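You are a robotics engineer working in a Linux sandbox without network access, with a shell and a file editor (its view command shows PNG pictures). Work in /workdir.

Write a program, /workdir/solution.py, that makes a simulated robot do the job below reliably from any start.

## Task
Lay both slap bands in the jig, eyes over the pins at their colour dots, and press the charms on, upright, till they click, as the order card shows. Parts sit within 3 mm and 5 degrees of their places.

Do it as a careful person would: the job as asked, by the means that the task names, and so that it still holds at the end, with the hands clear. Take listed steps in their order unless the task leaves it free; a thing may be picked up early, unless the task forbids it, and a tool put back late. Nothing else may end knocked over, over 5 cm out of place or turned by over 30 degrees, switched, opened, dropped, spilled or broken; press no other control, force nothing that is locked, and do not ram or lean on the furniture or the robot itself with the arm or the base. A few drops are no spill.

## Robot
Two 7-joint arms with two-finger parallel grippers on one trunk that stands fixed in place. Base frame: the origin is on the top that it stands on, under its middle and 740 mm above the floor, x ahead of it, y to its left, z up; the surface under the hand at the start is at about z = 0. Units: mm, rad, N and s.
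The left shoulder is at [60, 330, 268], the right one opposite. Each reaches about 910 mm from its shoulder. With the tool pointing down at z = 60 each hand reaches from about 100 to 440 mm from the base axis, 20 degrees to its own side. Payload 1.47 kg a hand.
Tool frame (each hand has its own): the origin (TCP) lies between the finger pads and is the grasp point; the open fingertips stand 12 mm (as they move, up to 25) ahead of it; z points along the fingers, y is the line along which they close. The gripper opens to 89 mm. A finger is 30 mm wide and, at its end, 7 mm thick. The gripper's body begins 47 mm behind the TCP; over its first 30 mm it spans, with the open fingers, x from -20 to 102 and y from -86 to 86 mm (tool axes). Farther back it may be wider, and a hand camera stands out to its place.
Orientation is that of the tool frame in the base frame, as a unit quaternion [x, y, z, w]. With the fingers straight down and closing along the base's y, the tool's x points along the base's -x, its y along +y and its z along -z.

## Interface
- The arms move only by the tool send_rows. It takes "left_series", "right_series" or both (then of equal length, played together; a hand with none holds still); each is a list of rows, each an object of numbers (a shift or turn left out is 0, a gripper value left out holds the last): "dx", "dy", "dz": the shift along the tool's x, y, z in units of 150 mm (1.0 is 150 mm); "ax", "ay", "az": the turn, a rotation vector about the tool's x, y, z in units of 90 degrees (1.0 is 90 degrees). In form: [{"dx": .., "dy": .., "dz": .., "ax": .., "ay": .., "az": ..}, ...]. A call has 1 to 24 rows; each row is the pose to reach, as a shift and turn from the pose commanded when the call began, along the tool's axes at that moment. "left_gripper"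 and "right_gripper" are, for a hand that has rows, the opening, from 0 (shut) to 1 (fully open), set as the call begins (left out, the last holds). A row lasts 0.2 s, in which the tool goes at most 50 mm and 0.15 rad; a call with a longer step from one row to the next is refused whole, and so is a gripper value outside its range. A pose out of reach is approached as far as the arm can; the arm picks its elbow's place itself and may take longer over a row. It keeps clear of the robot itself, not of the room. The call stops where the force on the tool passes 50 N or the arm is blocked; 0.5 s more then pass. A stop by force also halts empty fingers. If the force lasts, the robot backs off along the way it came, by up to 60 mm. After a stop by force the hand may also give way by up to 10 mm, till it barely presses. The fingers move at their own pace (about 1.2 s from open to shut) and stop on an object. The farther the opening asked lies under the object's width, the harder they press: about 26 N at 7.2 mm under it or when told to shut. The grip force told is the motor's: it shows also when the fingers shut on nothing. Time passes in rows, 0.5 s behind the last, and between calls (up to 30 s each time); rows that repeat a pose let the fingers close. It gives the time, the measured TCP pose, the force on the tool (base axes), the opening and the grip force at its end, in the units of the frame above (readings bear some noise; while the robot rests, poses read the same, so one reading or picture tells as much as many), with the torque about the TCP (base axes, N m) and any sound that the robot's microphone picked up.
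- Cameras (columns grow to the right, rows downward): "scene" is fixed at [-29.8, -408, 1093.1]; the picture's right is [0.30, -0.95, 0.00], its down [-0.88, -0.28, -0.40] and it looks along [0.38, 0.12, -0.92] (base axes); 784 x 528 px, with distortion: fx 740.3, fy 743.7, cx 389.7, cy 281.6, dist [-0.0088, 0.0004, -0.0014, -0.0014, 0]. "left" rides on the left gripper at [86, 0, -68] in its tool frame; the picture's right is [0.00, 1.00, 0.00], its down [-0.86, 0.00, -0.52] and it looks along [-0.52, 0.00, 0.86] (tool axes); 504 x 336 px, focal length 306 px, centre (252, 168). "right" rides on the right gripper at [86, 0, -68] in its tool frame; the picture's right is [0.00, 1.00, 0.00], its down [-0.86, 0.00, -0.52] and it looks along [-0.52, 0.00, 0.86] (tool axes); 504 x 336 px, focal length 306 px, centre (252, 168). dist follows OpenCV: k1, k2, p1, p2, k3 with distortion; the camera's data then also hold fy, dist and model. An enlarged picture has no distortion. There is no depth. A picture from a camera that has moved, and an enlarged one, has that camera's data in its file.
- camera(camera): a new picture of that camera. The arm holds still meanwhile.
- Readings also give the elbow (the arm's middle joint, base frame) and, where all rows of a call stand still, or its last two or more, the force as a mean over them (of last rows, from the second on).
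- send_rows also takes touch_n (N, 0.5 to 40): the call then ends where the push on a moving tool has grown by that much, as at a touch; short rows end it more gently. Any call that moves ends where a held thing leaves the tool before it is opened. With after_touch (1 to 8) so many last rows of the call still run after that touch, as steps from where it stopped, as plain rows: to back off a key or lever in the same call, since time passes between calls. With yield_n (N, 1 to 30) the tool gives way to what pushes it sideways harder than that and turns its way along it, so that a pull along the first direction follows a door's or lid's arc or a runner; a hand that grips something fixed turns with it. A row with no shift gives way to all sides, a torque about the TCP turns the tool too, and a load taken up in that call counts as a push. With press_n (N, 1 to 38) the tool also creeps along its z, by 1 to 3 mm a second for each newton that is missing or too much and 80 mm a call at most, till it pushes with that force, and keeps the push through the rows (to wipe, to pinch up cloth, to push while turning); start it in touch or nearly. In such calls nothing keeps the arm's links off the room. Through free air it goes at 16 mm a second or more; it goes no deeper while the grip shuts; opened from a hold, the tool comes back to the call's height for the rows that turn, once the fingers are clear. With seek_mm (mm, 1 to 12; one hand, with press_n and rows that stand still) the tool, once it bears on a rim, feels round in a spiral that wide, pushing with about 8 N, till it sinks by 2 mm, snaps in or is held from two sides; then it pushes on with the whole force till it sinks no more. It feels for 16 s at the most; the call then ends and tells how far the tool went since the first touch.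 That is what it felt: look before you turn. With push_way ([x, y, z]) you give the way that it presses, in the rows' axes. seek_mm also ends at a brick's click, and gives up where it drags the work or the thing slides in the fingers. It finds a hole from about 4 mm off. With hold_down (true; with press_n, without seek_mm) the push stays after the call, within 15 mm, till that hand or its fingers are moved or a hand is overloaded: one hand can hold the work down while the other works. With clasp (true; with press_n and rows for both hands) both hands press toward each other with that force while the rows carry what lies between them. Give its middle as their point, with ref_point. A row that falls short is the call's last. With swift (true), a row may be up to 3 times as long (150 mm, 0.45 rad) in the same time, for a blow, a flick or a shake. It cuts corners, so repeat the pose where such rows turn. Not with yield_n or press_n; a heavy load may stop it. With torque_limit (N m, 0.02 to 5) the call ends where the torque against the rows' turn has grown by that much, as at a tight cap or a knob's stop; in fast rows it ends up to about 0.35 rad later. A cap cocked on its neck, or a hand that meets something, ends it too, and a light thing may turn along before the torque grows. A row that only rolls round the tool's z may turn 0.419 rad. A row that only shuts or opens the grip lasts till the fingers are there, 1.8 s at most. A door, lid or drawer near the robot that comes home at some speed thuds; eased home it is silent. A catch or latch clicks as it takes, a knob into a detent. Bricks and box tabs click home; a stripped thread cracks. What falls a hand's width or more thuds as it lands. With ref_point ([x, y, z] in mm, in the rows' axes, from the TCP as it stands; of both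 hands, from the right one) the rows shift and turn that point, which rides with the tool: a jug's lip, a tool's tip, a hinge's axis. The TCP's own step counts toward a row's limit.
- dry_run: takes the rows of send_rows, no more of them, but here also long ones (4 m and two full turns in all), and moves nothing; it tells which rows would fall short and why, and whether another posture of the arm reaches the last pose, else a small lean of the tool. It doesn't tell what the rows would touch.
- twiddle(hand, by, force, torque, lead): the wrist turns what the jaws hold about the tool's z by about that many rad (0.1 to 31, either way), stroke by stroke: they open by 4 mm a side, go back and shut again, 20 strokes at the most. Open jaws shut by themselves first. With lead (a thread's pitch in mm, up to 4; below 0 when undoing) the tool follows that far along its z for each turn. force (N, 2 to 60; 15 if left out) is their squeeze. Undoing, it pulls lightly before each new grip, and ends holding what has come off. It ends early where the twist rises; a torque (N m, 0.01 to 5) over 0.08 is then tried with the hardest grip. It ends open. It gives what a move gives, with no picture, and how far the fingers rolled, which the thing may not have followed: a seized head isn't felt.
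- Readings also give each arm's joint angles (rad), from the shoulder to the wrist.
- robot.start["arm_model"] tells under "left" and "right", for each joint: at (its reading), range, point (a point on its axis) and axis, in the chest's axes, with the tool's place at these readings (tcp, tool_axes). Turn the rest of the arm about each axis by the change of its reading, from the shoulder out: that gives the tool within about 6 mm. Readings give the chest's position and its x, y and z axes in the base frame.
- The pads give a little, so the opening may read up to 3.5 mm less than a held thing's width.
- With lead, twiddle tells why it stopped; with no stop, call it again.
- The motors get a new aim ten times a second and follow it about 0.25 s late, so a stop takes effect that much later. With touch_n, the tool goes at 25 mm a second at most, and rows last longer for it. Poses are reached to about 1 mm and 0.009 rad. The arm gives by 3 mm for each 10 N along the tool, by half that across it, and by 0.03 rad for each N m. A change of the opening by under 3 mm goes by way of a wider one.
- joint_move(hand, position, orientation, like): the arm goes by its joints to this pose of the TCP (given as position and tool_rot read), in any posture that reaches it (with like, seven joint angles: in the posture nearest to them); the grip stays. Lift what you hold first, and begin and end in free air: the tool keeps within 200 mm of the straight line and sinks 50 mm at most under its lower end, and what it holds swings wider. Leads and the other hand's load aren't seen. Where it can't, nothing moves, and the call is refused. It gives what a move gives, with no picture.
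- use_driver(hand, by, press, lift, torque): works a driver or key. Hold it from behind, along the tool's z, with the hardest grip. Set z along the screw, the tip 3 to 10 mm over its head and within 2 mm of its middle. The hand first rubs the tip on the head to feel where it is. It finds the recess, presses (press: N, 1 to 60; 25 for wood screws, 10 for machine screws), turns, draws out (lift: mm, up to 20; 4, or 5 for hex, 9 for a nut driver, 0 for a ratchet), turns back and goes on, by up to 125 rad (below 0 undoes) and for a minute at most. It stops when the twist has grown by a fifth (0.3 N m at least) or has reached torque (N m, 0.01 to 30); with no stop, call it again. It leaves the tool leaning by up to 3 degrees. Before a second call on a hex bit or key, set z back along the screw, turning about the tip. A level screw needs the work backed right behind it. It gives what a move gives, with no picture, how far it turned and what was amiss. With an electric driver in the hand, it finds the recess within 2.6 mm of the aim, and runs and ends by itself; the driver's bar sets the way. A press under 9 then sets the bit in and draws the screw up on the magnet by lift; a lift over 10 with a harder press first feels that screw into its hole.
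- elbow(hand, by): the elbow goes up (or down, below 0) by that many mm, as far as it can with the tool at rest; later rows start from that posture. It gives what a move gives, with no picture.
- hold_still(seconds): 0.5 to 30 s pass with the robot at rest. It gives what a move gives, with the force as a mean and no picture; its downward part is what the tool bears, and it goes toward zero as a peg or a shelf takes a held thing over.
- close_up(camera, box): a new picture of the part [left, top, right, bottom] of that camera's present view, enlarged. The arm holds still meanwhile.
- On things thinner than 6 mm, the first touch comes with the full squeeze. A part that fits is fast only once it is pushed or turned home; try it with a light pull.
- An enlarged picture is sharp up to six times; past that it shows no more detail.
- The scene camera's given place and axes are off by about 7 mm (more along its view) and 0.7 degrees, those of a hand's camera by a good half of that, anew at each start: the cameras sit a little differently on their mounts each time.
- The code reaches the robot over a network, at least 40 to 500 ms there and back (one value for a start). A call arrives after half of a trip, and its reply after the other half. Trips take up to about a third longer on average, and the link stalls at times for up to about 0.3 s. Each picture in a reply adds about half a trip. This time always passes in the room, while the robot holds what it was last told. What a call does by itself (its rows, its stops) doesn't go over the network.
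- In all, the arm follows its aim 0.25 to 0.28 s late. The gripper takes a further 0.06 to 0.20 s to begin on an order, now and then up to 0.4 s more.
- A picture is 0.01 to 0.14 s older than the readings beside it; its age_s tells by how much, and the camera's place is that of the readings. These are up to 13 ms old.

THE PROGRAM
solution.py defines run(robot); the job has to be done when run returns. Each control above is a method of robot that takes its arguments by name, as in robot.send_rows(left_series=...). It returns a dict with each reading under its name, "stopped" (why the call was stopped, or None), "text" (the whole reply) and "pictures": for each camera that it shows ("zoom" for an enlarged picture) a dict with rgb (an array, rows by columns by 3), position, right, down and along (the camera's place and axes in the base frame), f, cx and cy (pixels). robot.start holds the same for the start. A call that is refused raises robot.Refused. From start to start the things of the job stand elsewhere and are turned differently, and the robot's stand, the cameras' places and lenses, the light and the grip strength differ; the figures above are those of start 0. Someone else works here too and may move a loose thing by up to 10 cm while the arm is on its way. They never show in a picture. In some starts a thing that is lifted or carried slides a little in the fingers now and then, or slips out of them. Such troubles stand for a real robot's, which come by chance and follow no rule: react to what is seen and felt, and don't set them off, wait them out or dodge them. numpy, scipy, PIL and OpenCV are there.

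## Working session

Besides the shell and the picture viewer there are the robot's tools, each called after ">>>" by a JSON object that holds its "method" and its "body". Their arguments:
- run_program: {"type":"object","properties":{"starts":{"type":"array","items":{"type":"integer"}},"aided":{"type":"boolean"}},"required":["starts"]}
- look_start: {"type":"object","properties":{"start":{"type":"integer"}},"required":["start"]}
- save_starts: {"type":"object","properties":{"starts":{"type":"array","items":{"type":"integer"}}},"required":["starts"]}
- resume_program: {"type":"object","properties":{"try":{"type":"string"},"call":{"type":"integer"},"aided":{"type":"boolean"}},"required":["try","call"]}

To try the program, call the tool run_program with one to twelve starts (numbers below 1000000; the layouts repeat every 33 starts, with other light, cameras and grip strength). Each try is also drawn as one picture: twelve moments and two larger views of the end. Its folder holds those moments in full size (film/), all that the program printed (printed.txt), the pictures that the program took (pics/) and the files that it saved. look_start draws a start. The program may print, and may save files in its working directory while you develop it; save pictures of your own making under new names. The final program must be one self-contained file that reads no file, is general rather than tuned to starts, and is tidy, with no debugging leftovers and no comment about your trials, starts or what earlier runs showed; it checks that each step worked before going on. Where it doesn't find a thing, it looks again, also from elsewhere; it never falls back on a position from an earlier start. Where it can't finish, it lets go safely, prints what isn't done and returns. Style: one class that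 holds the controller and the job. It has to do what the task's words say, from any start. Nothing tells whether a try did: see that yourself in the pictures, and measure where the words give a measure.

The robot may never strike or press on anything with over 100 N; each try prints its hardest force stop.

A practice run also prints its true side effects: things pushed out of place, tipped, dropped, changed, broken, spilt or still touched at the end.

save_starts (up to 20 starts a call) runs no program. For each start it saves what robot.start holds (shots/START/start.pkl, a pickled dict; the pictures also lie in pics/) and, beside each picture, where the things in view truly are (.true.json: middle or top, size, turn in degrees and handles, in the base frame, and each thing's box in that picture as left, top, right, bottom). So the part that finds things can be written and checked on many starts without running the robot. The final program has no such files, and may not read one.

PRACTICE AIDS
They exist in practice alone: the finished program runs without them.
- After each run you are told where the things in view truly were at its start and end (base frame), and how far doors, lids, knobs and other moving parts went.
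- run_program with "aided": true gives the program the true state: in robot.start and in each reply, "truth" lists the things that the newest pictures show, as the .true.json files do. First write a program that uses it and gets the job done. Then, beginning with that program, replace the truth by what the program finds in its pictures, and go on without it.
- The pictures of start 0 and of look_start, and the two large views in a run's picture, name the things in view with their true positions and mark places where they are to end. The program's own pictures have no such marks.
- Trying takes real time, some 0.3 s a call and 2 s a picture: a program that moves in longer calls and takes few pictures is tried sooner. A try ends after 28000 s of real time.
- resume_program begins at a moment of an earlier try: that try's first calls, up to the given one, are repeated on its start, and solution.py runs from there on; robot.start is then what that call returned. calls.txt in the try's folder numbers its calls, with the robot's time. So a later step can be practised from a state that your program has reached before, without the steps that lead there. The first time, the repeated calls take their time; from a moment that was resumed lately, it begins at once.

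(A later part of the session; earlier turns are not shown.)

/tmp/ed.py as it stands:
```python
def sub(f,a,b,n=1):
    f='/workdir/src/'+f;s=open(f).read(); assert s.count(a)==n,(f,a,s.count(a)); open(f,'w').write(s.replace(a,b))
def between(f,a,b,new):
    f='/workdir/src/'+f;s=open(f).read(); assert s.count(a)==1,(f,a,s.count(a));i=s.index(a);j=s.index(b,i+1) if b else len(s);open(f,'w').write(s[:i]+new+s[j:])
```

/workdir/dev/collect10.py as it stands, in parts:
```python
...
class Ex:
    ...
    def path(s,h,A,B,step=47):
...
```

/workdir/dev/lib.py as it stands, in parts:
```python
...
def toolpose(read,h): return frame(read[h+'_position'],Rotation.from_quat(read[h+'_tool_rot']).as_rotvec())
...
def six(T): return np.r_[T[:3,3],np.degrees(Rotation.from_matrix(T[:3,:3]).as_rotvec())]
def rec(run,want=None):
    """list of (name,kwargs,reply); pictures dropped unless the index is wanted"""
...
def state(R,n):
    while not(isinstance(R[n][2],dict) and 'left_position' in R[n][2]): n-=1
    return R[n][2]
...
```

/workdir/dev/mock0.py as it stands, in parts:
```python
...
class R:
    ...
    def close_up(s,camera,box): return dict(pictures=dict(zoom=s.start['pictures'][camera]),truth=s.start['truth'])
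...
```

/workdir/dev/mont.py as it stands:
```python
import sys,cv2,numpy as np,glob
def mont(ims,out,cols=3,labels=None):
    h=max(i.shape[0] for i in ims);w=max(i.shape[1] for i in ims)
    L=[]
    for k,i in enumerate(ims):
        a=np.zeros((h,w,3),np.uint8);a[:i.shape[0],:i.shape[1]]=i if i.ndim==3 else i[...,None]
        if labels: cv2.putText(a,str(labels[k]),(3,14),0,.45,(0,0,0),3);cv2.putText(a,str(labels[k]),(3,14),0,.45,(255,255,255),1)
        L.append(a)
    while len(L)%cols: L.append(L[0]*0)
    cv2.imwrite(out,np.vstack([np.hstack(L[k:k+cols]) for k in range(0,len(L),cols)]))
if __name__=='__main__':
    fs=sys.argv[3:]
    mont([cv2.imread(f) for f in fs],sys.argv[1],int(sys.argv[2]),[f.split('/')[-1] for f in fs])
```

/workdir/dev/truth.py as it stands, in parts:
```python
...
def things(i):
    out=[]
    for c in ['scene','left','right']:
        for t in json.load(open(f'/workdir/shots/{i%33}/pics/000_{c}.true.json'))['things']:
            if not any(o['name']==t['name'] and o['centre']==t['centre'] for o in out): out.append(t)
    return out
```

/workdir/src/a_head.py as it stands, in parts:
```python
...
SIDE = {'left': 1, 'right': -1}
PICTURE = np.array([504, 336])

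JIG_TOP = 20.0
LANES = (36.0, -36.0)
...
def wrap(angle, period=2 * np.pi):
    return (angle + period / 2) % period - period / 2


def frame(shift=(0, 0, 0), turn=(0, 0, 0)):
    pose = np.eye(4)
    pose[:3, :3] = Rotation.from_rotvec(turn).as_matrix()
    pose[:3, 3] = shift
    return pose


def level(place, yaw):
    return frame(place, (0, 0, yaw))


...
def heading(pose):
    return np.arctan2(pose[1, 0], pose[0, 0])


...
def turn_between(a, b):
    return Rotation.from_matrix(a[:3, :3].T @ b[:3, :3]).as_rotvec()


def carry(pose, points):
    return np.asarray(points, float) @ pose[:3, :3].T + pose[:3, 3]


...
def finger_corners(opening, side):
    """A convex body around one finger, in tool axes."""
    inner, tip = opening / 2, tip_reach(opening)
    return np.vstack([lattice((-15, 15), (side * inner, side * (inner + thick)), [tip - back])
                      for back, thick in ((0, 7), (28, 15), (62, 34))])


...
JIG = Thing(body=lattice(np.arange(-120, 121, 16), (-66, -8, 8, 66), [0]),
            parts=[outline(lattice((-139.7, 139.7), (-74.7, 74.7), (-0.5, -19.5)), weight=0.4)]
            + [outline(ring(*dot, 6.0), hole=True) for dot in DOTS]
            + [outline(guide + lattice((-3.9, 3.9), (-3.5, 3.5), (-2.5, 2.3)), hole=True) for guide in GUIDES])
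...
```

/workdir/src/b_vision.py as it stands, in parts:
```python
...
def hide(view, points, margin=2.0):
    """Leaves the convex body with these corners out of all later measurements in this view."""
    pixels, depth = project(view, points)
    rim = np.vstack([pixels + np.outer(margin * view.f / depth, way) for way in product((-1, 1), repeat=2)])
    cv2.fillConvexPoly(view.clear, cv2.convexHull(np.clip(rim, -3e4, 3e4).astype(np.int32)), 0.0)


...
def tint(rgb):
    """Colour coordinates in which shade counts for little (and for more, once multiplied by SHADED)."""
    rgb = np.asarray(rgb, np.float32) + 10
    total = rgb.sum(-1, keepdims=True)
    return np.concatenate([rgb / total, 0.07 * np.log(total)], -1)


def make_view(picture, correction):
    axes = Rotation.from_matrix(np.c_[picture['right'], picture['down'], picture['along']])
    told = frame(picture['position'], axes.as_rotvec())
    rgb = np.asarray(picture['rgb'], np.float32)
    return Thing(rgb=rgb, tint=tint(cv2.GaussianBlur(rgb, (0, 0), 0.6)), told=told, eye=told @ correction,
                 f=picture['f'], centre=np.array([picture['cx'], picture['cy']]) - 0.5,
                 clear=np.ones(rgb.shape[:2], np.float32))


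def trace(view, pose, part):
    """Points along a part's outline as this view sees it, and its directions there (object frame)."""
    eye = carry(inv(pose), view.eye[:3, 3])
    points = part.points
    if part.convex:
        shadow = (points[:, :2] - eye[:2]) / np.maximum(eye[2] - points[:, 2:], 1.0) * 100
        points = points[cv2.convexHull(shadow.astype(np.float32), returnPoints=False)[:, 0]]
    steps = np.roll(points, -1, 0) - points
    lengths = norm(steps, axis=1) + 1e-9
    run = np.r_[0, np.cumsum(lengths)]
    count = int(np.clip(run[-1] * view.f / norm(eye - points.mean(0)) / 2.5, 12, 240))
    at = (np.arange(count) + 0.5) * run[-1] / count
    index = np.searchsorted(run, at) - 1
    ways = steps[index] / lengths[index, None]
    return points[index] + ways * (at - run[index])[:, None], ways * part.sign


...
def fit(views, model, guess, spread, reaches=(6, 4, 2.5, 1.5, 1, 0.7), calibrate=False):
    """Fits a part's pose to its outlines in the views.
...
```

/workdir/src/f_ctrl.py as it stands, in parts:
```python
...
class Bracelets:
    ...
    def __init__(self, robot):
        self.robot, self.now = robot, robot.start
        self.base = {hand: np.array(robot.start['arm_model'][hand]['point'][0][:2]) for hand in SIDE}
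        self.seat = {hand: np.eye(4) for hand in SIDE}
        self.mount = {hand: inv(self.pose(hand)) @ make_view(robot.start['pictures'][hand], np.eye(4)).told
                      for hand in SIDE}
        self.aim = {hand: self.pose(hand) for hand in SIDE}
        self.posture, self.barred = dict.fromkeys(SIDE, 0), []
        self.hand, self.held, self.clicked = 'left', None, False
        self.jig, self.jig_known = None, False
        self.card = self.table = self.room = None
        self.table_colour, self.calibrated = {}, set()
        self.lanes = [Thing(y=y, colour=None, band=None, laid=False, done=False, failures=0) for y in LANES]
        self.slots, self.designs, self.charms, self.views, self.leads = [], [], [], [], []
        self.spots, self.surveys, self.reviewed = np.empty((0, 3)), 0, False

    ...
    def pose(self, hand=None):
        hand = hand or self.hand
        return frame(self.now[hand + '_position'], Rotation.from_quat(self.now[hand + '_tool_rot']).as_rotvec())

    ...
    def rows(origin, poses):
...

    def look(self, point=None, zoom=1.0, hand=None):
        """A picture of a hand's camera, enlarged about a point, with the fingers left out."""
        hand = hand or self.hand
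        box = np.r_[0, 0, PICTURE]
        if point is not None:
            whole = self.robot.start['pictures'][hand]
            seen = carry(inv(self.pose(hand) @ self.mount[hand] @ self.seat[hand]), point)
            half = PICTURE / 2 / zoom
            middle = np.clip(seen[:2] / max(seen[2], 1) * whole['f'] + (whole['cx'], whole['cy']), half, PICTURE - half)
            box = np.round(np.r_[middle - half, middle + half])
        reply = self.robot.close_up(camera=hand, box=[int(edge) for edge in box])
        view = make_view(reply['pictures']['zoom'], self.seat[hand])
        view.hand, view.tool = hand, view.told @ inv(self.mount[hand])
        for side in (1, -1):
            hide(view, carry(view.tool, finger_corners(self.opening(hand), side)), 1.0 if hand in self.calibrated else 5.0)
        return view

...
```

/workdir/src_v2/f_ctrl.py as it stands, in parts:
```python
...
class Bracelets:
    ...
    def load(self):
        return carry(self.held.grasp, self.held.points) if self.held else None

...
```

```bash
cd /workdir; cat dev/lib.py dev/tail.py dev/build.sh dev/an.py dev/truth.py /tmp/ed.py; ls dev runs
```

```text
import sys,pickle,os,glob
sys.path.insert(0,'/workdir/dev')
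src=''.join(open(f).read() for f in sorted(glob.glob('/workdir/src/[a-h]_*.py')))
exec(compile(src,'src','exec'),globals())
from mont import mont
np.set_printoptions(precision=2,suppress=True,linewidth=170)
def load(r): return pickle.load(open(f'/workdir/runs/{r}/shots.pkl','rb'))
def toolpose(read,h): return frame(read[h+'_position'],Rotation.from_quat(read[h+'_tool_rot']).as_rotvec())
def vw(s,corr=np.eye(4),fingers=True):
    v=make_view(s['pic'],corr)
    if fingers:
        T=toolpose(s['read'],s['cam'])
        for side in (1,-1): hide(v,carry(T,finger_corners(s['read'][s['cam']+'_width'],side)),3)
    return v
def draw(v,pose=None,model=None,im=None,k=1,col=(0,255,0)):
    if im is None:
        im=(v.rgb[...,::-1]*(0.6+0.4*v.clear[...,None])).astype(np.uint8).copy()
        im=cv2.resize(im,None,fx=k,fy=k,interpolation=cv2.INTER_CUBIC)
    if model is not None:
        for p in model.parts:
            u,_=project(v,carry(pose,trace(v,pose,p)[0]))
            for x,y in (u+.5)*k:
                if 0<=x<im.shape[1] and 0<=y<im.shape[0]: im[int(y),int(x)]=col
    return im
def six(T): return np.r_[T[:3,3],np.degrees(Rotation.from_matrix(T[:3,:3]).as_rotvec())]
def rec(run,want=None):
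    """list of (name,kwargs,reply); pictures dropped unless the index is wanted"""
    out=[]
    with open(f'/workdir/runs/{run}/rec.pkl','rb') as f:
        while True:
            try: e=pickle.load(f)
            except Exception: break
            if isinstance(e[2],dict) and want!='all' and len(out) and (want is None or len(out) not in want): e[2].pop('pictures',None)
            out.append(e)
    return out
def state(R,n):
    while not(isinstance(R[n][2],dict) and 'left_position' in R[n][2]): n-=1
    return R[n][2]
def bgr(R,n,cam='zoom'): return np.asarray(R[n][2]['pictures'][cam]['rgb'])[...,::-1].copy()


# ---- development recorder ----
import pickle as _pk, sys as _sys, time as _time, traceback as _tb
def _six(T): return ' '.join(f'{v:.1f}' for v in [*T[:3,3]])+f' y{np.degrees(heading(T)):.2f} t{np.degrees(min(tilt(T),np.pi-tilt(T))):.1f}'
_SKIP=('play','move','look','run','step','_step','call','go','try_routes','<genexpr>','<listcomp>','fit','fit_band','laid_band','_wrapped','<module>')
def _who(n=2): return '/'.join([f.name for f in _tb.extract_stack()[:-1] if f.name not in _SKIP][-n:])
class _Rec:
    def __init__(s,robot):
        s.r=robot;s.start=robot.start;s.Refused=robot.Refused;s.f=open('rec.pkl','wb');s.n=0;s.t0=_time.time();_pk.dump(('start',{},dict(robot.start)),s.f)
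    def __getattr__(s,name):
        def call(**k):
            s.n+=1;st=_who()
            try: r=getattr(s.r,name)(**k)
            except s.Refused as x:
                print(f'#{s.n} {name} REFUSED {st} {x}');_pk.dump((name,k,str(x)),s.f);raise
            _pk.dump((name,k,{a:b for a,b in dict(r).items() if a!='pictures' or name=='close_up'}),s.f);s.f.flush()
            ex=[l[:260] for l in r['text'].split('\n') if l and not l.startswith(('time','left_','right_','chest','head')) and 'allow a turn' not in l]
            if name=='send_rows':
                o={a:b for a,b in k.items() if 'series' not in a}
                print(f"#{s.n} t{r['time']} {st} "+' '.join(f"{h[0].upper()}{len(k[h+'_series'])} {r[h+'_position']} F{r[h+'_wrist_force']} w{r[h+'_width']}" for h in SIDE if h+'_series' in k),{a.split('_')[-1] if 'grip' in a else a:round(b,2) for a,b in o.items()} or '',ex or '')
            elif name=='joint_move':
                print(f"#{s.n} t{r['time']} JOINT {_who(3)} {k['hand']} like{np.round(k['like'],1).tolist()} got{np.round(r[k['hand']+'_joint angles'],1).tolist()}",ex or '')
            elif name=='dry_run':
                if 'short' in r['text']: print(f'#{s.n} dry {st}',ex)
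            else: print(f"#{s.n} pic {st} {k.get('camera')} {k.get('box')}")
            return r
        return call
_fit,_size=fit,size_up
def fit(views,model,*a,**k):
    r=_fit(views,model,*a,**k);who=_who(1)
    if who not in('fit_charm','size_up','read_design','locate_band','locate_jig','inspect'):
        print(f"   fit {who} {'JIG' if model is JIG else 'BAND' if hasattr(model,'colour') else 'charm'} {_six(r.pose)} d{np.round(carry(inv(a[0]),r.pose[:3,3]),1)} s{r.score:.2f} {np.round(r.agree,1).tolist()}"+(f' seat {_six(r.seat)}' if k.get('calibrate') else ''))
    return r
def _idx(d): return [x is d for x in _job.designs].index(True)
def size_up(view,charm):
    r=_size(view,charm);print(f"   charm {_idx(charm.design)} {_six(r.pose)} s{r.score:.3f} rim{r.rim:.2f} k{r.printed[0,0]:.3f} {np.round(r.printed[:2,3],2)}");return r
def _spy(name,show):
    old=getattr(Bracelets,name)
    def _wrapped(self,*a,**k):
        t=_time.process_time();r=old(self,*a,**k);print(f'   {name}',show(self,r,*a),f'cpu{_time.process_time()-t:.1f}');return r
    setattr(Bracelets,name,_wrapped)
_slot=lambda s,slot:[x is slot for x in s.slots].index(True)
_spy('inspect',lambda s,r,slot:f'slot{_slot(s,slot)} d{_idx(slot.design)} askew{np.degrees(r):.2f} off{np.round(carry(inv(s.slot_pose(slot)),slot.charm.pose[:3,3])[:2],1)} clicked{s.clicked}')
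_spy('plan_charm',lambda s,r,c,slots:f"d{_idx(c.design)} {r.hand} p{r.posture} cost{r.cost:.1f} {'slot%d'%_slot(s,r.slot) if r.slot else 'RELAY'} {_six(r.grasp)} > {_six(r.release)}")
_spy('find_band',lambda s,r,lane:_six(r))
_spy('check_band',lambda s,r,lane:lane.done)
_spy('survey',lambda s,r,*a:sorted(_idx(c.design) for c in s.charms))
_oldstep=Bracelets.step
def _step(self):
    try: return _oldstep(self)
    except RuntimeError: raise
    except Exception:
        print('BUG',_tb.format_exc());raise
Bracelets.step=_step
def run(robot):
    global _job
    out=_sys.stdout;_sys.stdout=open('log.txt','w',buffering=1);t0=_time.time()
    try:
        _job=Bracelets(_Rec(robot));_job.run()
    except Exception:
        print(_tb.format_exc())
    print('real',round(_time.time()-t0),'sim',_job.now['time'])
    _sys.stdout=out
    L=open('log.txt').read().split('\n');print('\n'.join(l[:110] for l in L[:-3] if l.startswith(('Setback','While')))[-400:]);print('\n'.join(L[-3:]))
#!/bin/bash
cd /workdir; cat src/[a-h]_*.py > solution.py
[ "$1" = final ] || cat dev/tail.py >> solution.py
python3 -c "import ast;ast.parse(open('solution.py').read())" && wc -l solution.py
import sys,re,glob
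for d in sorted(glob.glob(f'/workdir/runs/{sys.argv[1]}_start*')):
    L=open(d+'/log.txt').read().split('\n')
    T='\n'.join(L)
    c=lambda p:len(re.findall(p,T))
    ask=[abs(float(x)) for x in re.findall(r'askew(-?[\d.]+)',T)]
    fs=[float(x) for x in re.findall(r'fit find_stud BAND .* s([\d.]+) ',T)]
    print('==',d.split('/')[-1],L[-2],'|',L[-3][:60],f"| survey {c('   survey ')} joint {c('JOINT')} refused {c('REFUSED')} relay {c('bring_charm/set_down')} seek {c('seek_mm')} press {c('fasten/press .*touch_n')} twist {c('torque_limit')} bandtry {c('seat_band .*touch_n')} chkF {c('check_band False')} pop {c('pop')} minstud {min(fs,default=0)}")
    for i,l in enumerate(L):
        if l.startswith(('Setback','While','BUG')): print('    ',i+1,l[:100])
import json,numpy as np
def things(i):
    out=[]
    for c in ['scene','left','right']:
        for t in json.load(open(f'/workdir/shots/{i%33}/pics/000_{c}.true.json'))['things']:
            if not any(o['name']==t['name'] and o['centre']==t['centre'] for o in out): out.append(t)
    return out
def sub(f,a,b,n=1):
    f='/workdir/src/'+f;s=open(f).read(); assert s.count(a)==n,(f,a,s.count(a)); open(f,'w').write(s.replace(a,b))
def between(f,a,b,new):
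    f='/workdir/src/'+f;s=open(f).read(); assert s.count(a)==1,(f,a,s.count(a));i=s.index(a);j=s.index(b,i+1) if b else len(s);open(f,'w').write(s[:i]+new+s[j:])
dev:
an.py
base.py
build.sh
collect10.py
designs.pkl
designs_of.py
geo.py
geo9.pkl
lib.py
m0.py
mock0.py
mont.py
rect.py
seats.pkl
showshots.py
t_cal.py
t_card0.py
t_card1.py
t_dbg.py
t_fin.py
t_fin2.py
t_plan.py
t_post.py
t_reach.py
t_sur.py
tail.py
truth.py
x_kin.py
x_kin2.py
x_phys.py
x_twist.py

runs:
002_start1
004_start9
005_start9
006_start9
007_start9
008_start1
008_start5
008_start9
009_start0
009_start13
009_start16
009_start19
009_start28
009_start34
009_start4
009_start6
010_start0
010_start13
010_start16
010_start19
010_start28
010_start34
010_start4
010_start6
011_start9
012_start9
013_start11
013_start2
013_start21
013_start3
013_start7
014_start9
015_start9
016_start1
016_start14
016_start19
016_start9
017_start33
017_start41
017_start42
017_start46
017_start47
017_start52
017_start54
017_start67
```

```bash
cd /workdir; cat > /tmp/m5.py <<'E'
exec(open('/workdir/dev/lib.py').read())
for run in ['017_start52','017_start47']:
    R=rec(run,'all')
    st=R[0][2]
    mount={h:inv(toolpose(st,h))@make_view(st['pictures'][h],np.eye(4)).told for h in SIDE}
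    print(run,{h:six(mount[h]) for h in SIDE})
    last=None;rows=[]
    for n,e in enumerate(R):
        if e[0]=='close_up' and isinstance(e[2],dict):
            h=e[1]['camera'];s=state(R,n-1) if 'left_position' not in e[2] else e[2]
            T=toolpose(s,h);v=make_view(e[2]['pictures']['zoom'],np.eye(4))
            M=inv(T)@v.told
            d=six(inv(mount[h])@M)
            key=(h,tuple(np.round(T[:3,3])))
            if key!=last:
                rows.append((n,h,T[:3,3],np.degrees(heading(T)),M[:3,3]-mount[h][:3,3],d[3:],R[n-1][0],e[1]['box']))
            last=key
    for r in rows[:60:2]: print(r[0],r[1][0],r[2],round(r[3]),r[4],r[5],r[6],r[7])
    print(list(R[rows[5][0]][2].keys()), {k:v for k,v in R[rows[5][0]][2]['pictures']['zoom'].items() if k!='rgb'})
    print(R[rows[5][0]][2]['text'])
E
python3 /tmp/m5.py
```

```text
017_start52 {'left': array([ 87.56,  -0.04, -68.18, -24.37, -24.36,  87.65]), 'right': array([ 87.27,   0.7 , -67.57, -24.36, -24.36,  87.65])}
4 l [383.2 712.4 341.7] -90 [-0.57  0.98  0.4 ] [-0.08 -0.01 -0.05] send_rows [0, 0, 504, 336]
7 l [385.1 455.3 340.9] -90 [-0.8   1.06  0.33] [-0.06  0.01  0.02] send_rows [0, 0, 504, 336]
10 l [386.9 189.6 343.8] -90 [-1.12  0.98  0.5 ] [-0.09 -0.01 -0.1 ] send_rows [0, 0, 504, 336]
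17 r [ 312.4 -113.9  328.4] 120 [-0.1  -1.28  0.21] [ 0.07 -0.   -0.01] send_rows [0, 0, 504, 336]
41 l [ 269.4 -107.3  235.3] 174 [-0.35 -0.06  0.16] [-0.   -0.   -0.07] send_rows [0, 0, 504, 336]
47 l [ 325.  -142.5  236.1] -61 [-1.33  0.79  0.13] [-0.08 -0.02 -0.06] send_rows [0, 0, 504, 336]
53 l [ 291.8 -142.5  234.2] 65 [-1.3  -0.53 -0.43] [-0.08 -0.04 -0.  ] send_rows [0, 0, 504, 336]
62 r [264.7 -97.4 235.2] -19 [-1.52 -0.68 -0.15] [-0.03 -0.04  0.  ] send_rows [0, 0, 504, 336]
68 r [291.4 -39.7 225.8] 101 [-0.1  -1.55  0.13] [-0.05  0.06 -0.06] send_rows [0, 0, 504, 336]
74 r [252.8 297.  247.7] -175 [-0.37 -0.28  0.31] [0.03 0.01 0.06] send_rows [0, 0, 504, 336]
83 r [ 355.5 -113.8  112.8] 1 [-1.1  -0.99 -0.18] [ 0.01 -0.11 -0.06] send_rows [0, 0, 504, 336]
96 r [ 356.9 -107.8  111.9] 2 [-1.67 -1.06  0.52] [-0.09  0.01 -0.14] send_rows [0, 0, 504, 336]
111 r [ 308.7 -146.3  156.4] 92 [-0.36 -1.55  0.66] [-0.05 -0.04 -0.08] send_rows [0, 0, 504, 336]
120 r [ 185.6 -436.2  119.6] -101 [-0.63 -0.18  0.41] [-0.18  0.04  0.02] send_rows [0, 0, 504, 336]
133 r [ 257.3 -114.   116. ] -177 [ 0.09 -0.75  0.44] [-0.13  0.09  0.01] send_rows [0, 0, 504, 336]
156 l [306.4 -77.7 154.6] 93 [-1.31 -1.09  0.78] [ 0.01 -0.06 -0.02] send_rows [0, 0, 504, 336]
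169 r [ 427.7 -743.2  344.1] 90 [-0.31 -1.5   0.11] [-0.07  0.1   0.03] close_up [0, 0, 504, 336]
196 r [ 428.4 -543.4  342.3] 90 [-0.81 -1.28  0.34] [ 0.04  0.04 -0.07] close_up [0, 0, 504, 336]
229 r [ 426.9 -282.8  344.2] 90 [-1.11 -1.82  0.32] [ 0.04  0.08 -0.02] close_up [0, 0, 504, 336]
250 r [ 430.3 -192.5  343.4] 90 [-1.07 -1.62  0.23] [ 0.04  0.08 -0.03] close_up [0, 0, 504, 336]
273 r [ 242.9 -153.7   99.9] -177 [-0.32 -0.31  0.12] [-0.08  0.08 -0.05] send_rows [195, 193, 321, 277]
285 r [ 338.5 -299.8   99.8] 116 [ 0.08 -1.43  0.37] [ 0.01  0.09 -0.04] send_rows [176, 101, 344, 213]
300 r [239.8 -82.6  99.7] -177 [-0.05 -0.4   0.03] [-0.02  0.1   0.01] send_rows [0, 0, 504, 336]
310 r [ 383.6 -147.1   99.1] 3 [-1.48 -1.19  0.49] [-0.01 -0.03 -0.13] send_rows [195, 199, 321, 283]
323 r [ 330.1 -349.4   99.3] -81 [-1.21 -0.16  0.26] [-0.06  0.03 -0.16] send_rows [171, 101, 339, 213]
339 r [296.8 -78.1  99.4] -177 [-0.28 -0.5   0.  ] [ 0.01  0.1  -0.01] send_rows [0, 0, 504, 336]
350 r [ 272.6 -152.8   97.7] -177 [-0.1  -0.35  0.16] [-0.06  0.05  0.07] send_rows [195, 192, 321, 276]
363 r [332.2 183.2  99.5] 90 [-0.45 -1.79  0.61] [ 0.    0.03 -0.04] send_rows [170, 84, 338, 196]
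379 r [379.9 -75.  100.2] 3 [-1.6  -1.04  0.63] [-0.11 -0.01  0.  ] send_rows [0, 0, 504, 336]
390 r [ 327.1 -149.7  100.3] -177 [-0.04 -0.09  0.4 ] [-0.02  0.07 -0.04] send_rows [195, 195, 321, 279]
['stopped', 'text', '1.00 times; it has an f, cx and cy of its own', 'pictures'] {'position': array([ 380.5, -139.6,  438.7]), 'right': array([ 1., -0., -0.]), 'down': array([-0.  , -0.99,  0.12]), 'along': array([-0.  , -0.12, -0.99]), 'f': 305.6, 'cx': 252.0, 'cy': 168.0, 'age_s': 0.03}
1.00 times; it has an f, cx and cy of its own
017_start47 {'left': array([ 85.5 ,  -0.2 , -68.1 , -24.4 , -24.39,  87.5 ]), 'right': array([ 86.1 ,  -0.7 , -67.  , -24.38, -24.43,  87.49])}
5 l [384.2 710.5 344.3] -90 [ 1.58 -0.62  0.38] [-0.05 -0.04  0.06] send_rows [0, 0, 504, 336]
8 l [383.8 450.5 340.5] -90 [ 1.66 -1.09  0.42] [ 0.07  0.   -0.05] send_rows [0, 0, 504, 336]
11 l [386.5 189.3 344.2] -90 [ 0.81 -0.86  0.13] [ 0.08 -0.04 -0.01] send_rows [0, 0, 504, 336]
18 r [ 279.7 -249.9  327.8] 90 [0.42 1.73 0.02] [-0.16 -0.01 -0.07] send_rows [0, 0, 504, 336]
42 r [ 267.3 -282.9  235.6] -103 [ 1.5  -0.02 -0.3 ] [-0.09 -0.13  0.09] send_rows [0, 0, 504, 336]
48 r [ 292.1 -167.8  226.7] 81 [-0.2   1.34 -0.28] [-0.02  0.03  0.11] send_rows [0, 0, 504, 336]
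58 l [ 238.8 -232.7  235.4] 166 [0.39 0.76 0.3 ] [-0.08 -0.04 -0.04] send_rows [0, 0, 504, 336]
64 l [ 288.1 -282.2  235.3] -70 [ 1.34 -1.27  0.3 ] [ 0.07 -0.09 -0.01] send_rows [0, 0, 504, 336]
70 l [134.2 -18.1 247.2] 5 [ 2.09  0.56 -0.07] [-0.01  0.1   0.05] send_rows [0, 0, 504, 336]
79 l [ 274.8 -244.1  112.4] -171 [-0.04 -0.11 -0.57] [-0.01 -0.01  0.  ] send_rows [0, 0, 504, 336]
92 r [ 429.7 -741.8  341.8] 90 [ 0.81  1.76 -0.49] [ 0.03  0.08 -0.26] close_up [0, 0, 504, 336]
95 r [ 430.7 -541.3  345.5] 90 [-0.3   0.93 -0.23] [-0.09  0.09  0.02] close_up [0, 0, 504, 336]
98 r [ 431.2 -280.   344.3] 90 [-1.11  0.5  -0.19] [ 0.08  0.01 -0.05] close_up [0, 0, 504, 336]
101 r [ 430.5 -191.8  344.1] 90 [-0.46  1.14  0.05] [ 0.03 -0.02 -0.1 ] close_up [0, 0, 504, 336]
110 r [ 324.2 -136.5  250. ] 91 [-0.63  1.   -0.74] [0.1  0.1  0.07] send_rows [0, 0, 504, 336]
120 r [ 323.4 -235.5  115.3] 9 [ 0.94  1.38 -0.09] [ 0.01  0.07 -0.08] send_rows [0, 0, 504, 336]
134 r [ 325.1 -235.8  116. ] 9 [ 0.69  1.43 -0.19] [ 0.09  0.05 -0.06] send_rows [0, 0, 504, 336]
147 r [ 281.3 -277.7  156.5] 99 [-0.43  1.42 -0.31] [-0.02  0.04  0.1 ] send_rows [0, 0, 504, 336]
156 r [ 119.5 -529.7  120.2] 118 [-0.28  0.68 -0.06] [-0.    0.01  0.01] send_rows [0, 0, 504, 336]
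169 r [ 325.6 -237.4  114.1] 9 [ 0.8   1.42 -0.23] [-0.01  0.02 -0.04] send_rows [0, 0, 504, 336]
188 r [ 269.1 -211.6  157.1] -82 [ 1.77 -0.1  -0.21] [-0.07  0.02  0.02] send_rows [0, 0, 504, 336]
199 l [329.7 724.5 341.5] -90 [ 1.32 -0.68 -0.18] [ 0.08  0.   -0.11] send_rows [0, 0, 504, 336]
222 l [329.6 495.4 345.2] -90 [ 0.89 -0.6  -0.21] [ 0.18 -0.02  0.05] send_rows [0, 0, 504, 336]
247 l [329.9 234.9 344. ] -90 [ 0.74 -0.8  -0.38] [ 0.2  -0.05  0.02] send_rows [0, 0, 504, 336]
287 l [330.2 191.2 342.9] -90 [ 1.28 -0.76  0.65] [ 0.07  0.01 -0.06] send_rows [0, 0, 504, 336]
326 r [ 473.4 -541.2   99.4] 75 [0.05 1.25 0.04] [-0.01  0.09 -0.  ] send_rows [176, 101, 344, 213]
349 r [ 196.8 -293.6   98.8] 9 [ 1.51  1.55 -0.09] [-0.08  0.04  0.04] send_rows [200, 222, 326, 306]
368 r [298.2  27.1  97.9] 60 [ 0.14  1.84 -0.39] [-0.04 -0.05 -0.01] send_rows [178, 95, 346, 207]
388 r [ 188.1 -221.9   99.7] 9 [ 1.38  1.21 -0.23] [ 0.04  0.09 -0.01] send_rows [200, 221, 326, 305]
406 r [373.  -82.2  97.8] 83 [-0.34  1.25 -0.59] [-0.02  0.01  0.12] send_rows [177, 101, 345, 213]
['stopped', 'text', '1.00 times; it has an f, cx and cy of its own', 'pictures'] {'position': array([ 387.6, -140.5,  443.3]), 'right': array([ 1.,  0., -0.]), 'down': array([ 0.  , -0.99,  0.12]), 'along': array([-0.  , -0.12, -0.99]), 'f': 305.6, 'cx': 252.0, 'cy': 168.0, 'age_s': 0.103}
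1.00 times; it has an f, cx and cy of its own
```

```bash
cd /workdir; cat > /tmp/m6.py <<'E'
exec(open('/workdir/dev/lib.py').read())
out={}
for run in ['017_start52','017_start47','017_start41','017_start46','017_start33','017_start54']:
    R=rec(run,'all')
    data={h:[] for h in SIDE};last=None
    for n,e in enumerate(R):
        if e[0]=='close_up' and isinstance(e[2],dict):
            h=e[1]['camera'];s=state(R,n-1)
            T=toolpose(s,h);p=e[2]['pictures']['zoom']
            key=(h,tuple(np.round(T[:3,3])))
            if key!=last: data[h].append((n,T,np.array(p['position']),np.array(s[h+'_joint angles']),np.array(s[h+'_wrist_force'])))
            last=key
    out[run]=data
    for h in SIDE:
        D=data[h]
        A=np.vstack([np.c_[T[:3,:3],np.eye(3)] for _,T,*_ in D]);y=np.concatenate([p-T[:3,3] for _,T,p,*_ in D])
        x=np.linalg.lstsq(A,y,rcond=None)[0];res=(y-A@x).reshape(-1,3)
        print(run,h,len(D),'mount',x[:3],'b',x[3:],'res',res.std(0))
pickle.dump(out,open('/tmp/m6.pkl','wb'))
E
python3 /tmp/m6.py
```

```text
017_start52 left 42 mount [ 86.59   0.04 -67.94] b [-0.91 -0.22  0.05] res [0.13 0.19 0.23]
017_start52 right 71 mount [ 86.53  -0.03 -68.2 ] b [-0.75  0.32 -0.86] res [0.21 0.25 0.23]
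017_start47 left 34 mount [ 86.63  -0.05 -68.27] b [ 1.04 -0.17 -0.2 ] res [0.21 0.32 0.33]
017_start47 right 68 mount [ 86.57  -0.02 -68.  ] b [ 0.64 -0.71 -0.82] res [0.28 0.34 0.25]
017_start41 left 51 mount [ 86.44   0.07 -67.62] b [-0.03 -0.85  0.45] res [0.23 0.21 0.28]
017_start41 right 38 mount [ 86.6   -0.09 -67.66] b [-0.53 -0.63 -0.38] res [0.25 0.3  0.23]
017_start46 left 69 mount [ 86.56   0.   -68.1 ] b [-1.22 -0.3   0.03] res [0.29 0.21 0.25]
017_start46 right 31 mount [ 86.64   0.01 -68.13] b [-1.1   0.35 -1.11] res [0.36 0.3  0.33]
017_start33 left 68 mount [ 86.52   0.02 -67.67] b [-1.15 -0.25  0.4 ] res [0.33 0.28 0.28]
017_start33 right 60 mount [ 85.95   0.   -67.19] b [-0.94  0.36 -0.84] res [0.25 0.27 0.24]
017_start54 left 47 mount [ 86.58  -0.01 -67.9 ] b [-0.75 -0.72  0.2 ] res [0.26 0.23 0.22]
017_start54 right 54 mount [ 86.55  -0.   -68.28] b [-0.92 -0.16 -1.03] res [0.21 0.25 0.27]
```

```bash
cd /workdir; cat > /tmp/m7.py <<'E'
import pickle,numpy as np
np.set_printoptions(precision=2,suppress=True,linewidth=170)
out=pickle.load(open('/tmp/m6.pkl','rb'))
m=np.array([86.55,0,-68.05])
for run,data in out.items():
    for h,D in data.items():
        P=np.array([T[:3,3] for _,T,*_ in D]);E=np.array([p-T[:3,3]-T[:3,:3]@m for _,T,p,*_ in D]);J=np.array([d[3] for d in D])
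        A=np.c_[np.ones(len(P)),(P-P.mean(0))/100]
        x=np.linalg.lstsq(A,E,rcond=None)[0]
        A2=np.c_[np.ones(len(P)),J]
        x2=np.linalg.lstsq(A2,E,rcond=None)[0]
        # near pairs
        d=np.linalg.norm(P[:,None]-P,axis=2);i,j=np.nonzero((d<25)&(d>0))
        print(run,h,'std',E.std(0),'lin',(E-A@x).std(0),'joints',(E-A2@x2).std(0),'nearpairs',len(i),(E[i]-E[j]).std(0)/2**.5)
D=out['017_start52']['right']
for n,T,p,j,F in D[20:50]: print(n,T[:3,3],round(np.degrees(np.arctan2(T[1,0],T[0,0]))),p-T[:3,3]-T[:3,:3]@m)
E
python3 /tmp/m7.py
```

```text
017_start52 left std [0.14 0.2  0.23] lin [0.13 0.18 0.22] joints [0.12 0.17 0.22] nearpairs 26 [0.16 0.21 0.32]
017_start52 right std [0.21 0.25 0.23] lin [0.21 0.23 0.23] joints [0.2  0.22 0.22] nearpairs 92 [0.23 0.17 0.25]
017_start47 left std [0.22 0.33 0.33] lin [0.21 0.32 0.33] joints [0.21 0.31 0.31] nearpairs 12 [0.31 0.29 0.32]
017_start47 right std [0.28 0.34 0.25] lin [0.27 0.33 0.24] joints [0.27 0.33 0.23] nearpairs 92 [0.2  0.29 0.17]
017_start41 left std [0.25 0.22 0.27] lin [0.24 0.21 0.27] joints [0.23 0.2  0.26] nearpairs 48 [0.23 0.21 0.29]
017_start41 right std [0.25 0.31 0.24] lin [0.23 0.29 0.2 ] joints [0.22 0.28 0.2 ] nearpairs 30 [0.28 0.19 0.31]
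017_start46 left std [0.29 0.21 0.25] lin [0.29 0.2  0.24] joints [0.28 0.2  0.25] nearpairs 98 [0.31 0.22 0.19]
017_start46 right std [0.37 0.3  0.33] lin [0.33 0.29 0.31] joints [0.32 0.25 0.27] nearpairs 26 [0.23 0.18 0.2 ]
017_start33 left std [0.33 0.28 0.28] lin [0.33 0.27 0.27] joints [0.32 0.27 0.27] nearpairs 88 [0.37 0.29 0.33]
017_start33 right std [0.42 0.46 0.23] lin [0.35 0.33 0.23] joints [0.3  0.34 0.21] nearpairs 114 [0.27 0.28 0.22]
017_start54 left std [0.26 0.23 0.23] lin [0.25 0.22 0.22] joints [0.25 0.21 0.2 ] nearpairs 24 [0.31 0.14 0.2 ]
017_start54 right std [0.2  0.26 0.26] lin [0.19 0.23 0.24] joints [0.19 0.23 0.23] nearpairs 46 [0.18 0.23 0.21]
169 [ 427.7 -743.2  344.1] 90 [-0.8   0.62 -0.37]
196 [ 428.4 -543.4  342.3] 90 [-0.58  0.25 -0.79]
229 [ 426.9 -282.8  344.2] 90 [-1.12 -0.05 -0.89]
250 [ 430.3 -192.5  343.4] 90 [-0.92 -0.05 -0.79]
265 [336.   29.7 101.3] 141 [-0.96  0.68 -0.81]
273 [ 242.9 -153.7   99.9] -177 [-0.41  0.37 -0.6 ]
281 [ 245.1 -153.7   99.1] -177 [-0.69  0.47 -0.61]
285 [ 338.5 -299.8   99.8] 116 [-1.01  0.39 -0.84]
292 [243.4 -81.2  98.5] -177 [-0.57  0.42 -0.8 ]
300 [239.8 -82.6  99.7] -177 [-0.68  0.26 -0.51]
304 [ 392.6 -313.6  100.8] 111 [-0.77  0.32 -0.89]
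310 [ 383.6 -147.1   99.1] 3 [-0.79  0.45 -0.97]
319 [ 385.4 -147.2   99.1] 3 [-0.78  0.51 -1.07]
323 [ 330.1 -349.4   99.3] -81 [-0.61  0.41 -0.73]
330 [295.5 -77.8  99.3] -177 [-0.73  0.22 -0.64]
339 [296.8 -78.1  99.4] -177 [-0.44  0.17 -0.48]
343 [ 290.6 -421.5   99. ] 49 [-0.94  0.4  -0.85]
350 [ 272.6 -152.8   97.7] -177 [-0.63  0.32 -0.64]
359 [ 270.3 -152.7  100. ] -177 [-0.79  0.23 -0.71]
363 [332.2 183.2  99.5] 90 [-1.1   0.26 -1.08]
369 [380.9 -75.   98.9] 3 [-0.58  0.55 -0.6 ]
379 [379.9 -75.  100.2] 3 [-0.89  0.3  -1.1 ]
383 [ 365.3 -421.1   98.5] 5 [-0.76  0.59 -1.01]
390 [ 327.1 -149.7  100.3] -177 [-0.71  0.58 -0.88]
404 [325.8 230.3 100.3] 90 [-0.44  0.95  0.03]
412 [217.9 -82.6  99.6] 3 [-0.85 -0.03 -0.62]
421 [218.9 -82.   99. ] 3 [-0.86  0.47 -0.93]
431 [218.2 -83.4  99.6] 3 [-0.61  0.41 -1.04]
439 [218.4 -82.7  99.1] 3 [-1.05  0.11 -0.84]
443 [ 528.2 -449.8  100.4] -44 [-1.22  0.34 -0.79]
```

```bash
cd /workdir; for s in 52 47 41 46 33 54; do echo == $s; grep -B3 "fit calibrate" runs/017_start$s/log.txt | grep -E "fit calibrate|pic" | awk '{print}' | grep -E "fit|pic" | sed -n '1,8p' | cut -c1-150 | grep -v "^--" | awk '/pic/{h=$4} /fit/{print h,$0}'; python3 -c "
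import sys;sys.path.insert(0,'dev')
from truth import things
print([ (t['name'],t['centre'],t.get('turn')) for t in things($s) if 'jig' in t['name']])"; done
```

```text
== 52
left    fit calibrate JIG 306.1 -113.8 19.7 y-178.36 t0.0 d[ 1.9  5.  -0.3] s0.92 [0.9, 0.9, 0.8, 1.0, 1.0, 0.9, 0.9] seat 5.7 2.0 -1.5 y0.12 t0.3
right    fit calibrate JIG 306.4 -113.3 19.4 y-178.84 t0.0 d[-0.3 -0.5 -0.6] s0.81 [0.7, 0.8, 0.7, 1.0, 0.8, 0.9, 0.9] seat -2.3 3.0 -2.8 y0.45 t0.3
[('band jig', [307.0, -114.0, 14.0], None)]
== 47
right    fit calibrate JIG 274.6 -243.8 19.3 y-171.05 t0.0 d[ 4.5 -1.2 -0.7] s0.78 [0.6, 0.8, 0.8, 0.9, 0.8, 0.9, 0.8] seat -3.2 -1.8 4.2 y-0.02 t0.2
left    fit calibrate JIG 275.3 -243.2 20.1 y-170.92 t0.0 d[-0.8 -0.5  0.1] s0.72 [0.5, 0.6, 0.8, 0.8, 0.7, 0.7, 0.9] seat 4.0 4.5 4.7 y-0.23 t0.4
[('band jig', [274.0, -243.0, 14.0], None)]
== 41
left    fit calibrate JIG 303.3 225.0 20.1 y-179.33 t0.0 d[0.6 4.9 0.1] s0.89 [0.8, 0.9, 0.8, 1.0, 1.0, 0.9, 0.9] seat 6.1 -1.7 -1.2 y-0.24 t0.0
right    fit calibrate JIG 303.0 225.3 19.9 y-179.57 t0.0 d[ 0.2 -0.3 -0.1] s0.87 [0.7, 0.9, 0.9, 0.9, 0.9, 0.9, 0.9] seat -2.1 0.8 -7.7 y-0.27 t0.5
[('band jig', [303.0, 226.0, 14.0], None)]
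== 46
left    fit calibrate JIG 287.8 278.1 18.7 y172.90 t0.0 d[-0.5 -1.5 -1.3] s0.83 [0.6, 0.8, 0.9, 0.9, 0.9, 0.8, 0.8] seat 0.3 -2.0 0.8 y0.05 t0.2
right    fit calibrate JIG 288.4 278.8 20.0 y172.73 t0.0 d[-0.6 -0.8  0. ] s0.92 [0.8, 0.9, 0.9, 0.9, 0.9, 1.0, 1.0] seat 1.8 0.1 1.8 y0.15 t0.3
[('band jig', [289.0, 278.0, 14.0], None)]
== 33
right    fit calibrate JIG 258.9 -244.9 19.0 y74.60 t0.0 d[-2.6  4.  -1. ] s0.91 [0.8, 1.0, 0.9, 1.0, 0.9, 1.0, 0.9] seat -3.4 0.6 -11.9 y0.12 t0.3
left    fit calibrate JIG 258.7 -245.4 20.1 y74.78 t0.0 d[-0.5  0.1  0.1] s0.92 [0.8, 1.0, 1.0, 1.0, 0.9, 0.9, 0.9] seat 1.4 4.3 -0.7 y-0.32 t0.5
[('band jig', [260.0, -245.0, 14.0], None)]
== 54
right    fit calibrate JIG 329.8 -163.2 19.3 y38.32 t0.0 d[-1.8  3.1 -0.7] s0.88 [0.8, 0.9, 0.9, 0.9, 0.9, 0.8, 0.9] seat -2.2 -0.0 -0.3 y0.12 t0.2
left    fit calibrate JIG 330.1 -163.9 20.0 y38.76 t0.0 d[-0.2 -0.8  0. ] s0.90 [0.7, 1.0, 0.9, 0.9, 0.9, 0.9, 0.9] seat -2.5 -3.1 -5.1 y-0.15 t0.4
[('band jig', [331.0, -163.0, 14.0], None)]
```

```bash
cd /workdir; cat > /tmp/m8.py <<'E'
exec(open('/workdir/dev/lib.py').read())
import re
m=np.array([86.55,0,-68.05])
out=pickle.load(open('/tmp/m6.pkl','rb'))
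res={k:[] for k in 'abcd'};X=[];Y=[]
for run in out:
    L=open(f'runs/{run}/log.txt').read().split('\n')
    groups=[];cur=[]
    for l in L:
        g=re.match(r'#(\d+) pic \S*calibrate (\w+)',l)
        if g: cur.append((int(g[1]),g[2]))
        g=re.match(r'\s+fit calibrate JIG (\S+) (\S+) (\S+) y(\S+)',l)
        if g: groups.append((cur,level([float(g[1]),float(g[2]),20],rad(float(g[4])))));cur=[]
    R=rec(run,{n for c,_ in groups for n,_ in c});st=R[0][2]
    for c,J in groups:
        h=c[0][1]
        b=np.mean([p-T[:3,3]-T[:3,:3]@m for _,T,p,*_ in out[run][h]],0)
        M=inv(toolpose(st,h))@make_view(st['pictures'][h],np.eye(4)).told;M[:3,3]=m
        line=''
        for mode in 'abcd':
            vs=[]
            for n,_ in c:
                v=make_view(R[n][2]['pictures']['zoom'],np.eye(4));T=toolpose(state(R,n-1),h)
                if mode=='b': v.eye=frame(-b)@v.told
                if mode=='c': v.eye=T@M
                if mode=='d': v.eye=v.told.copy();v.eye[:3,3]=T[:3,3]+v.told[:3,:3]@M[:3,:3].T@m
                for side in(1,-1): hide(v,carry(T,finger_corners(89,side)),5)
                vs.append(v)
            f=fit(vs,JIG,J,(10,10,.7,.05,.05,3),(10,8,6,4,3,2,1.5,1),calibrate=True)
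            es=[]
            for v in vs:
                v.eye=v.eye@f.seat
                e=fit([v],JIG,f.pose,(2,2,.01,.01,.01,1),(2,1.5,1)).pose
                es.append(np.r_[(e-f.pose)[:2,3],np.degrees(wrap(heading(e)-heading(f.pose)))])
            res[mode]+=es
            line+=f' {mode} z{f.pose[2,3]:.1f} s{f.score:.2f} {np.std(es,0)}'
        print(run,h,line)
for k in res: print(k,np.std(res[k],0))
p=R[c[0][0]][2]['pictures']['zoom'];print(p['right'].tolist(),p['position'].tolist(),state(R,c[0][0])[h+'_tool_rot'])
E
python3 /tmp/m8.py
```

```text
017_start52 left  a z19.7 s0.92 [0.13 0.06 0.02] b z19.7 s0.92 [0.14 0.06 0.03] c z20.1 s0.93 [0.18 0.07 0.05] d z19.7 s0.91 [0.21 0.12 0.03]
017_start52 right  a z19.4 s0.82 [0.1  0.15 0.05] b z19.9 s0.82 [0.1  0.16 0.05] c z19.3 s0.81 [0.04 0.16 0.06] d z19.5 s0.83 [0.09 0.2  0.04]
017_start47 right  a z19.3 s0.78 [0.09 0.12 0.05] b z19.8 s0.79 [0.08 0.09 0.05] c z19.0 s0.79 [0.11 0.19 0.05] d z19.8 s0.80 [0.11 0.18 0.05]
017_start47 left  a z20.1 s0.71 [0.11 0.23 0.06] b z20.2 s0.71 [0.11 0.21 0.06] c z20.2 s0.67 [0.56 0.32 0.02] d z19.8 s0.66 [0.55 0.18 0.08]
017_start41 left  a z20.1 s0.90 [0.11 0.15 0.03] b z20.0 s0.89 [0.1  0.16 0.03] c z19.2 s0.91 [0.2  0.22 0.06] d z19.5 s0.90 [0.08 0.16 0.03]
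017_start41 right  a z19.9 s0.87 [0.04 0.07 0.02] b z20.3 s0.87 [0.02 0.12 0.03] c z19.2 s0.84 [0.37 0.12 0.04] d z19.5 s0.87 [0.09 0.07 0.03]
017_start46 left  a z18.7 s0.82 [0.11 0.19 0.11] b z18.7 s0.81 [0.12 0.18 0.11] c z18.9 s0.82 [0.19 0.24 0.12] d z19.0 s0.82 [0.02 0.18 0.11]
017_start46 right  a z20.0 s0.91 [0.31 0.09 0.01] b z20.4 s0.92 [0.31 0.15 0.01] c z20.9 s0.91 [0.31 0.22 0.05] d z21.6 s0.93 [0.15 0.3  0.02]
017_start33 right  a z19.0 s0.91 [0.12 0.05 0.05] b z20.5 s0.91 [0.14 0.03 0.06] c z19.9 s0.88 [0.25 0.24 0.08] d z19.7 s0.92 [0.19 0.16 0.05]
017_start33 left  a z20.1 s0.91 [0.05 0.05 0.06] b z20.1 s0.91 [0.05 0.05 0.06] c z18.6 s0.87 [0.43 0.17 0.09] d z19.2 s0.85 [0.43 0.25 0.07]
017_start54 right  a z19.3 s0.88 [0.06 0.11 0.01] b z20.0 s0.89 [0.06 0.09 0.01] c z20.0 s0.87 [0.27 0.17 0.06] d z19.4 s0.90 [0.06 0.06 0.01]
017_start54 left  a z20.0 s0.90 [0.13 0.17 0.06] b z20.0 s0.89 [0.13 0.16 0.06] c z19.6 s0.88 [0.2  0.26 0.09] d z19.9 s0.88 [0.09 0.17 0.07]
a [0.13 0.15 0.05]
b [0.13 0.14 0.05]
c [0.29 0.22 0.07]
d [0.23 0.19 0.06]
[0.1104, 0.9938, -0.0036] [203.7, -147.7, 303.5] [0.055, 0.998, -0.002, 0.001]
```

```bash
cd /workdir; cp -r src src_v4; cat > /tmp/e1.py <<'E'
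exec(open('/tmp/ed.py').read())
sub('a_head.py',"PICTURE = np.array([504, 336])\n","PICTURE = np.array([504, 336])\nCAMERA_PLACE = (86.5, 0.0, -68.0)\n")
between('b_vision.py','def make_view(','def trace(','''def camera_pose(picture):
    axes = Rotation.from_matrix(np.c_[picture['right'], picture['down'], picture['along']])
    return frame(picture['position'], axes.as_rotvec())


def make_view(picture, told, seat):
    """A picture made ready for measuring; seat is how its camera truly sits against the pose told for it."""
    rgb = np.asarray(picture['rgb'], np.float32)
    return Thing(rgb=rgb, tint=tint(cv2.GaussianBlur(rgb, (0, 0), 0.6)), told=told, eye=told @ seat,
                 f=picture['f'], centre=np.array([picture['cx'], picture['cy']]) - 0.5,
                 clear=np.ones(rgb.shape[:2], np.float32))


''')
sub('f_ctrl.py','''        self.mount = {hand: inv(self.pose(hand)) @ make_view(robot.start['pictures'][hand], np.eye(4)).told
                      for hand in SIDE}
''','''        self.mount, self.sightings = {}, {hand: {} for hand in SIDE}
        for hand in SIDE:
            self.place_camera(hand, robot.start['pictures'][hand])
''')
sub('f_ctrl.py','''    def look(self, point''','''    def place_camera(self, hand, picture):
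        """The pose told for a picture's camera, less the steady offset that it shows against the tool's readings."""
        told, pose = camera_pose(picture), self.pose(hand)
        self.sightings[hand][pose.tobytes()] = (told[:3, 3] - carry(pose, CAMERA_PLACE), turn_between(pose, told))
        offset, turn = np.median(list(self.sightings[hand].values()), 0)
        self.mount[hand] = frame(CAMERA_PLACE, turn)
        return frame(-offset) @ told

    def look(self, point''')
sub('f_ctrl.py','''        reply = self.robot.close_up(camera=hand, box=[int(edge) for edge in box])
        view = make_view(reply['pictures']['zoom'], self.seat[hand])
''','''        picture = self.robot.close_up(camera=hand, box=[int(edge) for edge in box])['pictures']['zoom']
        view = make_view(picture, self.place_camera(hand, picture), self.seat[hand])
''')
E
python3 /tmp/e1.py
cat >> dev/lib.py <<'E'
_mv=make_view
def make_view(pic,a,b=None): return _mv(pic,camera_pose(pic),a) if b is None else _mv(pic,a,b)
E
cat dev/designs_of.py; ls -la /tmp/designs17.pkl; cat > /tmp/s1.py <<'E'
exec(open('/workdir/dev/lib.py').read())
D=pickle.load(open('/tmp/designs17.pkl','rb'))
print(list(D))
ims=[np.hstack([ (d.mask*255).astype(np.uint8)[::-1] for d in D[s]]) for s in D]
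cv2.imwrite('v/a.png',cv2.resize(np.vstack(ims),None,fx=.7,fy=.7,interpolation=cv2.INTER_AREA))
E
python3 /tmp/s1.py
```

```text
exec(open('/workdir/dev/lib.py').read())
import re
def designs_of(run):
    L=open(f'/workdir/runs/{run}/log.txt').read()
    ns=[int(x) for x in re.findall(r'#(\d+) pic read_card/read_discs',L)][-15:]
    R=rec(run,set(ns))
    views=[make_view(R[n][2]['pictures']['zoom'],np.eye(4)) for n in ns]
    cols=[tint([200,90,130]),tint([30,130,125])]
    f=locate_card(views[0],cols)
    card,rows=f
    out=[]
    for v,place in zip(views[1:],np.vstack(rows)):
        out.append(read_design(v,card@frame(place)))
    return out,views,card
-rw-r--r-- 1 agent agent 11932723 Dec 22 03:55 /tmp/designs17.pkl
[42, 47, 52, 67, 33, 46, 54, 41]
```

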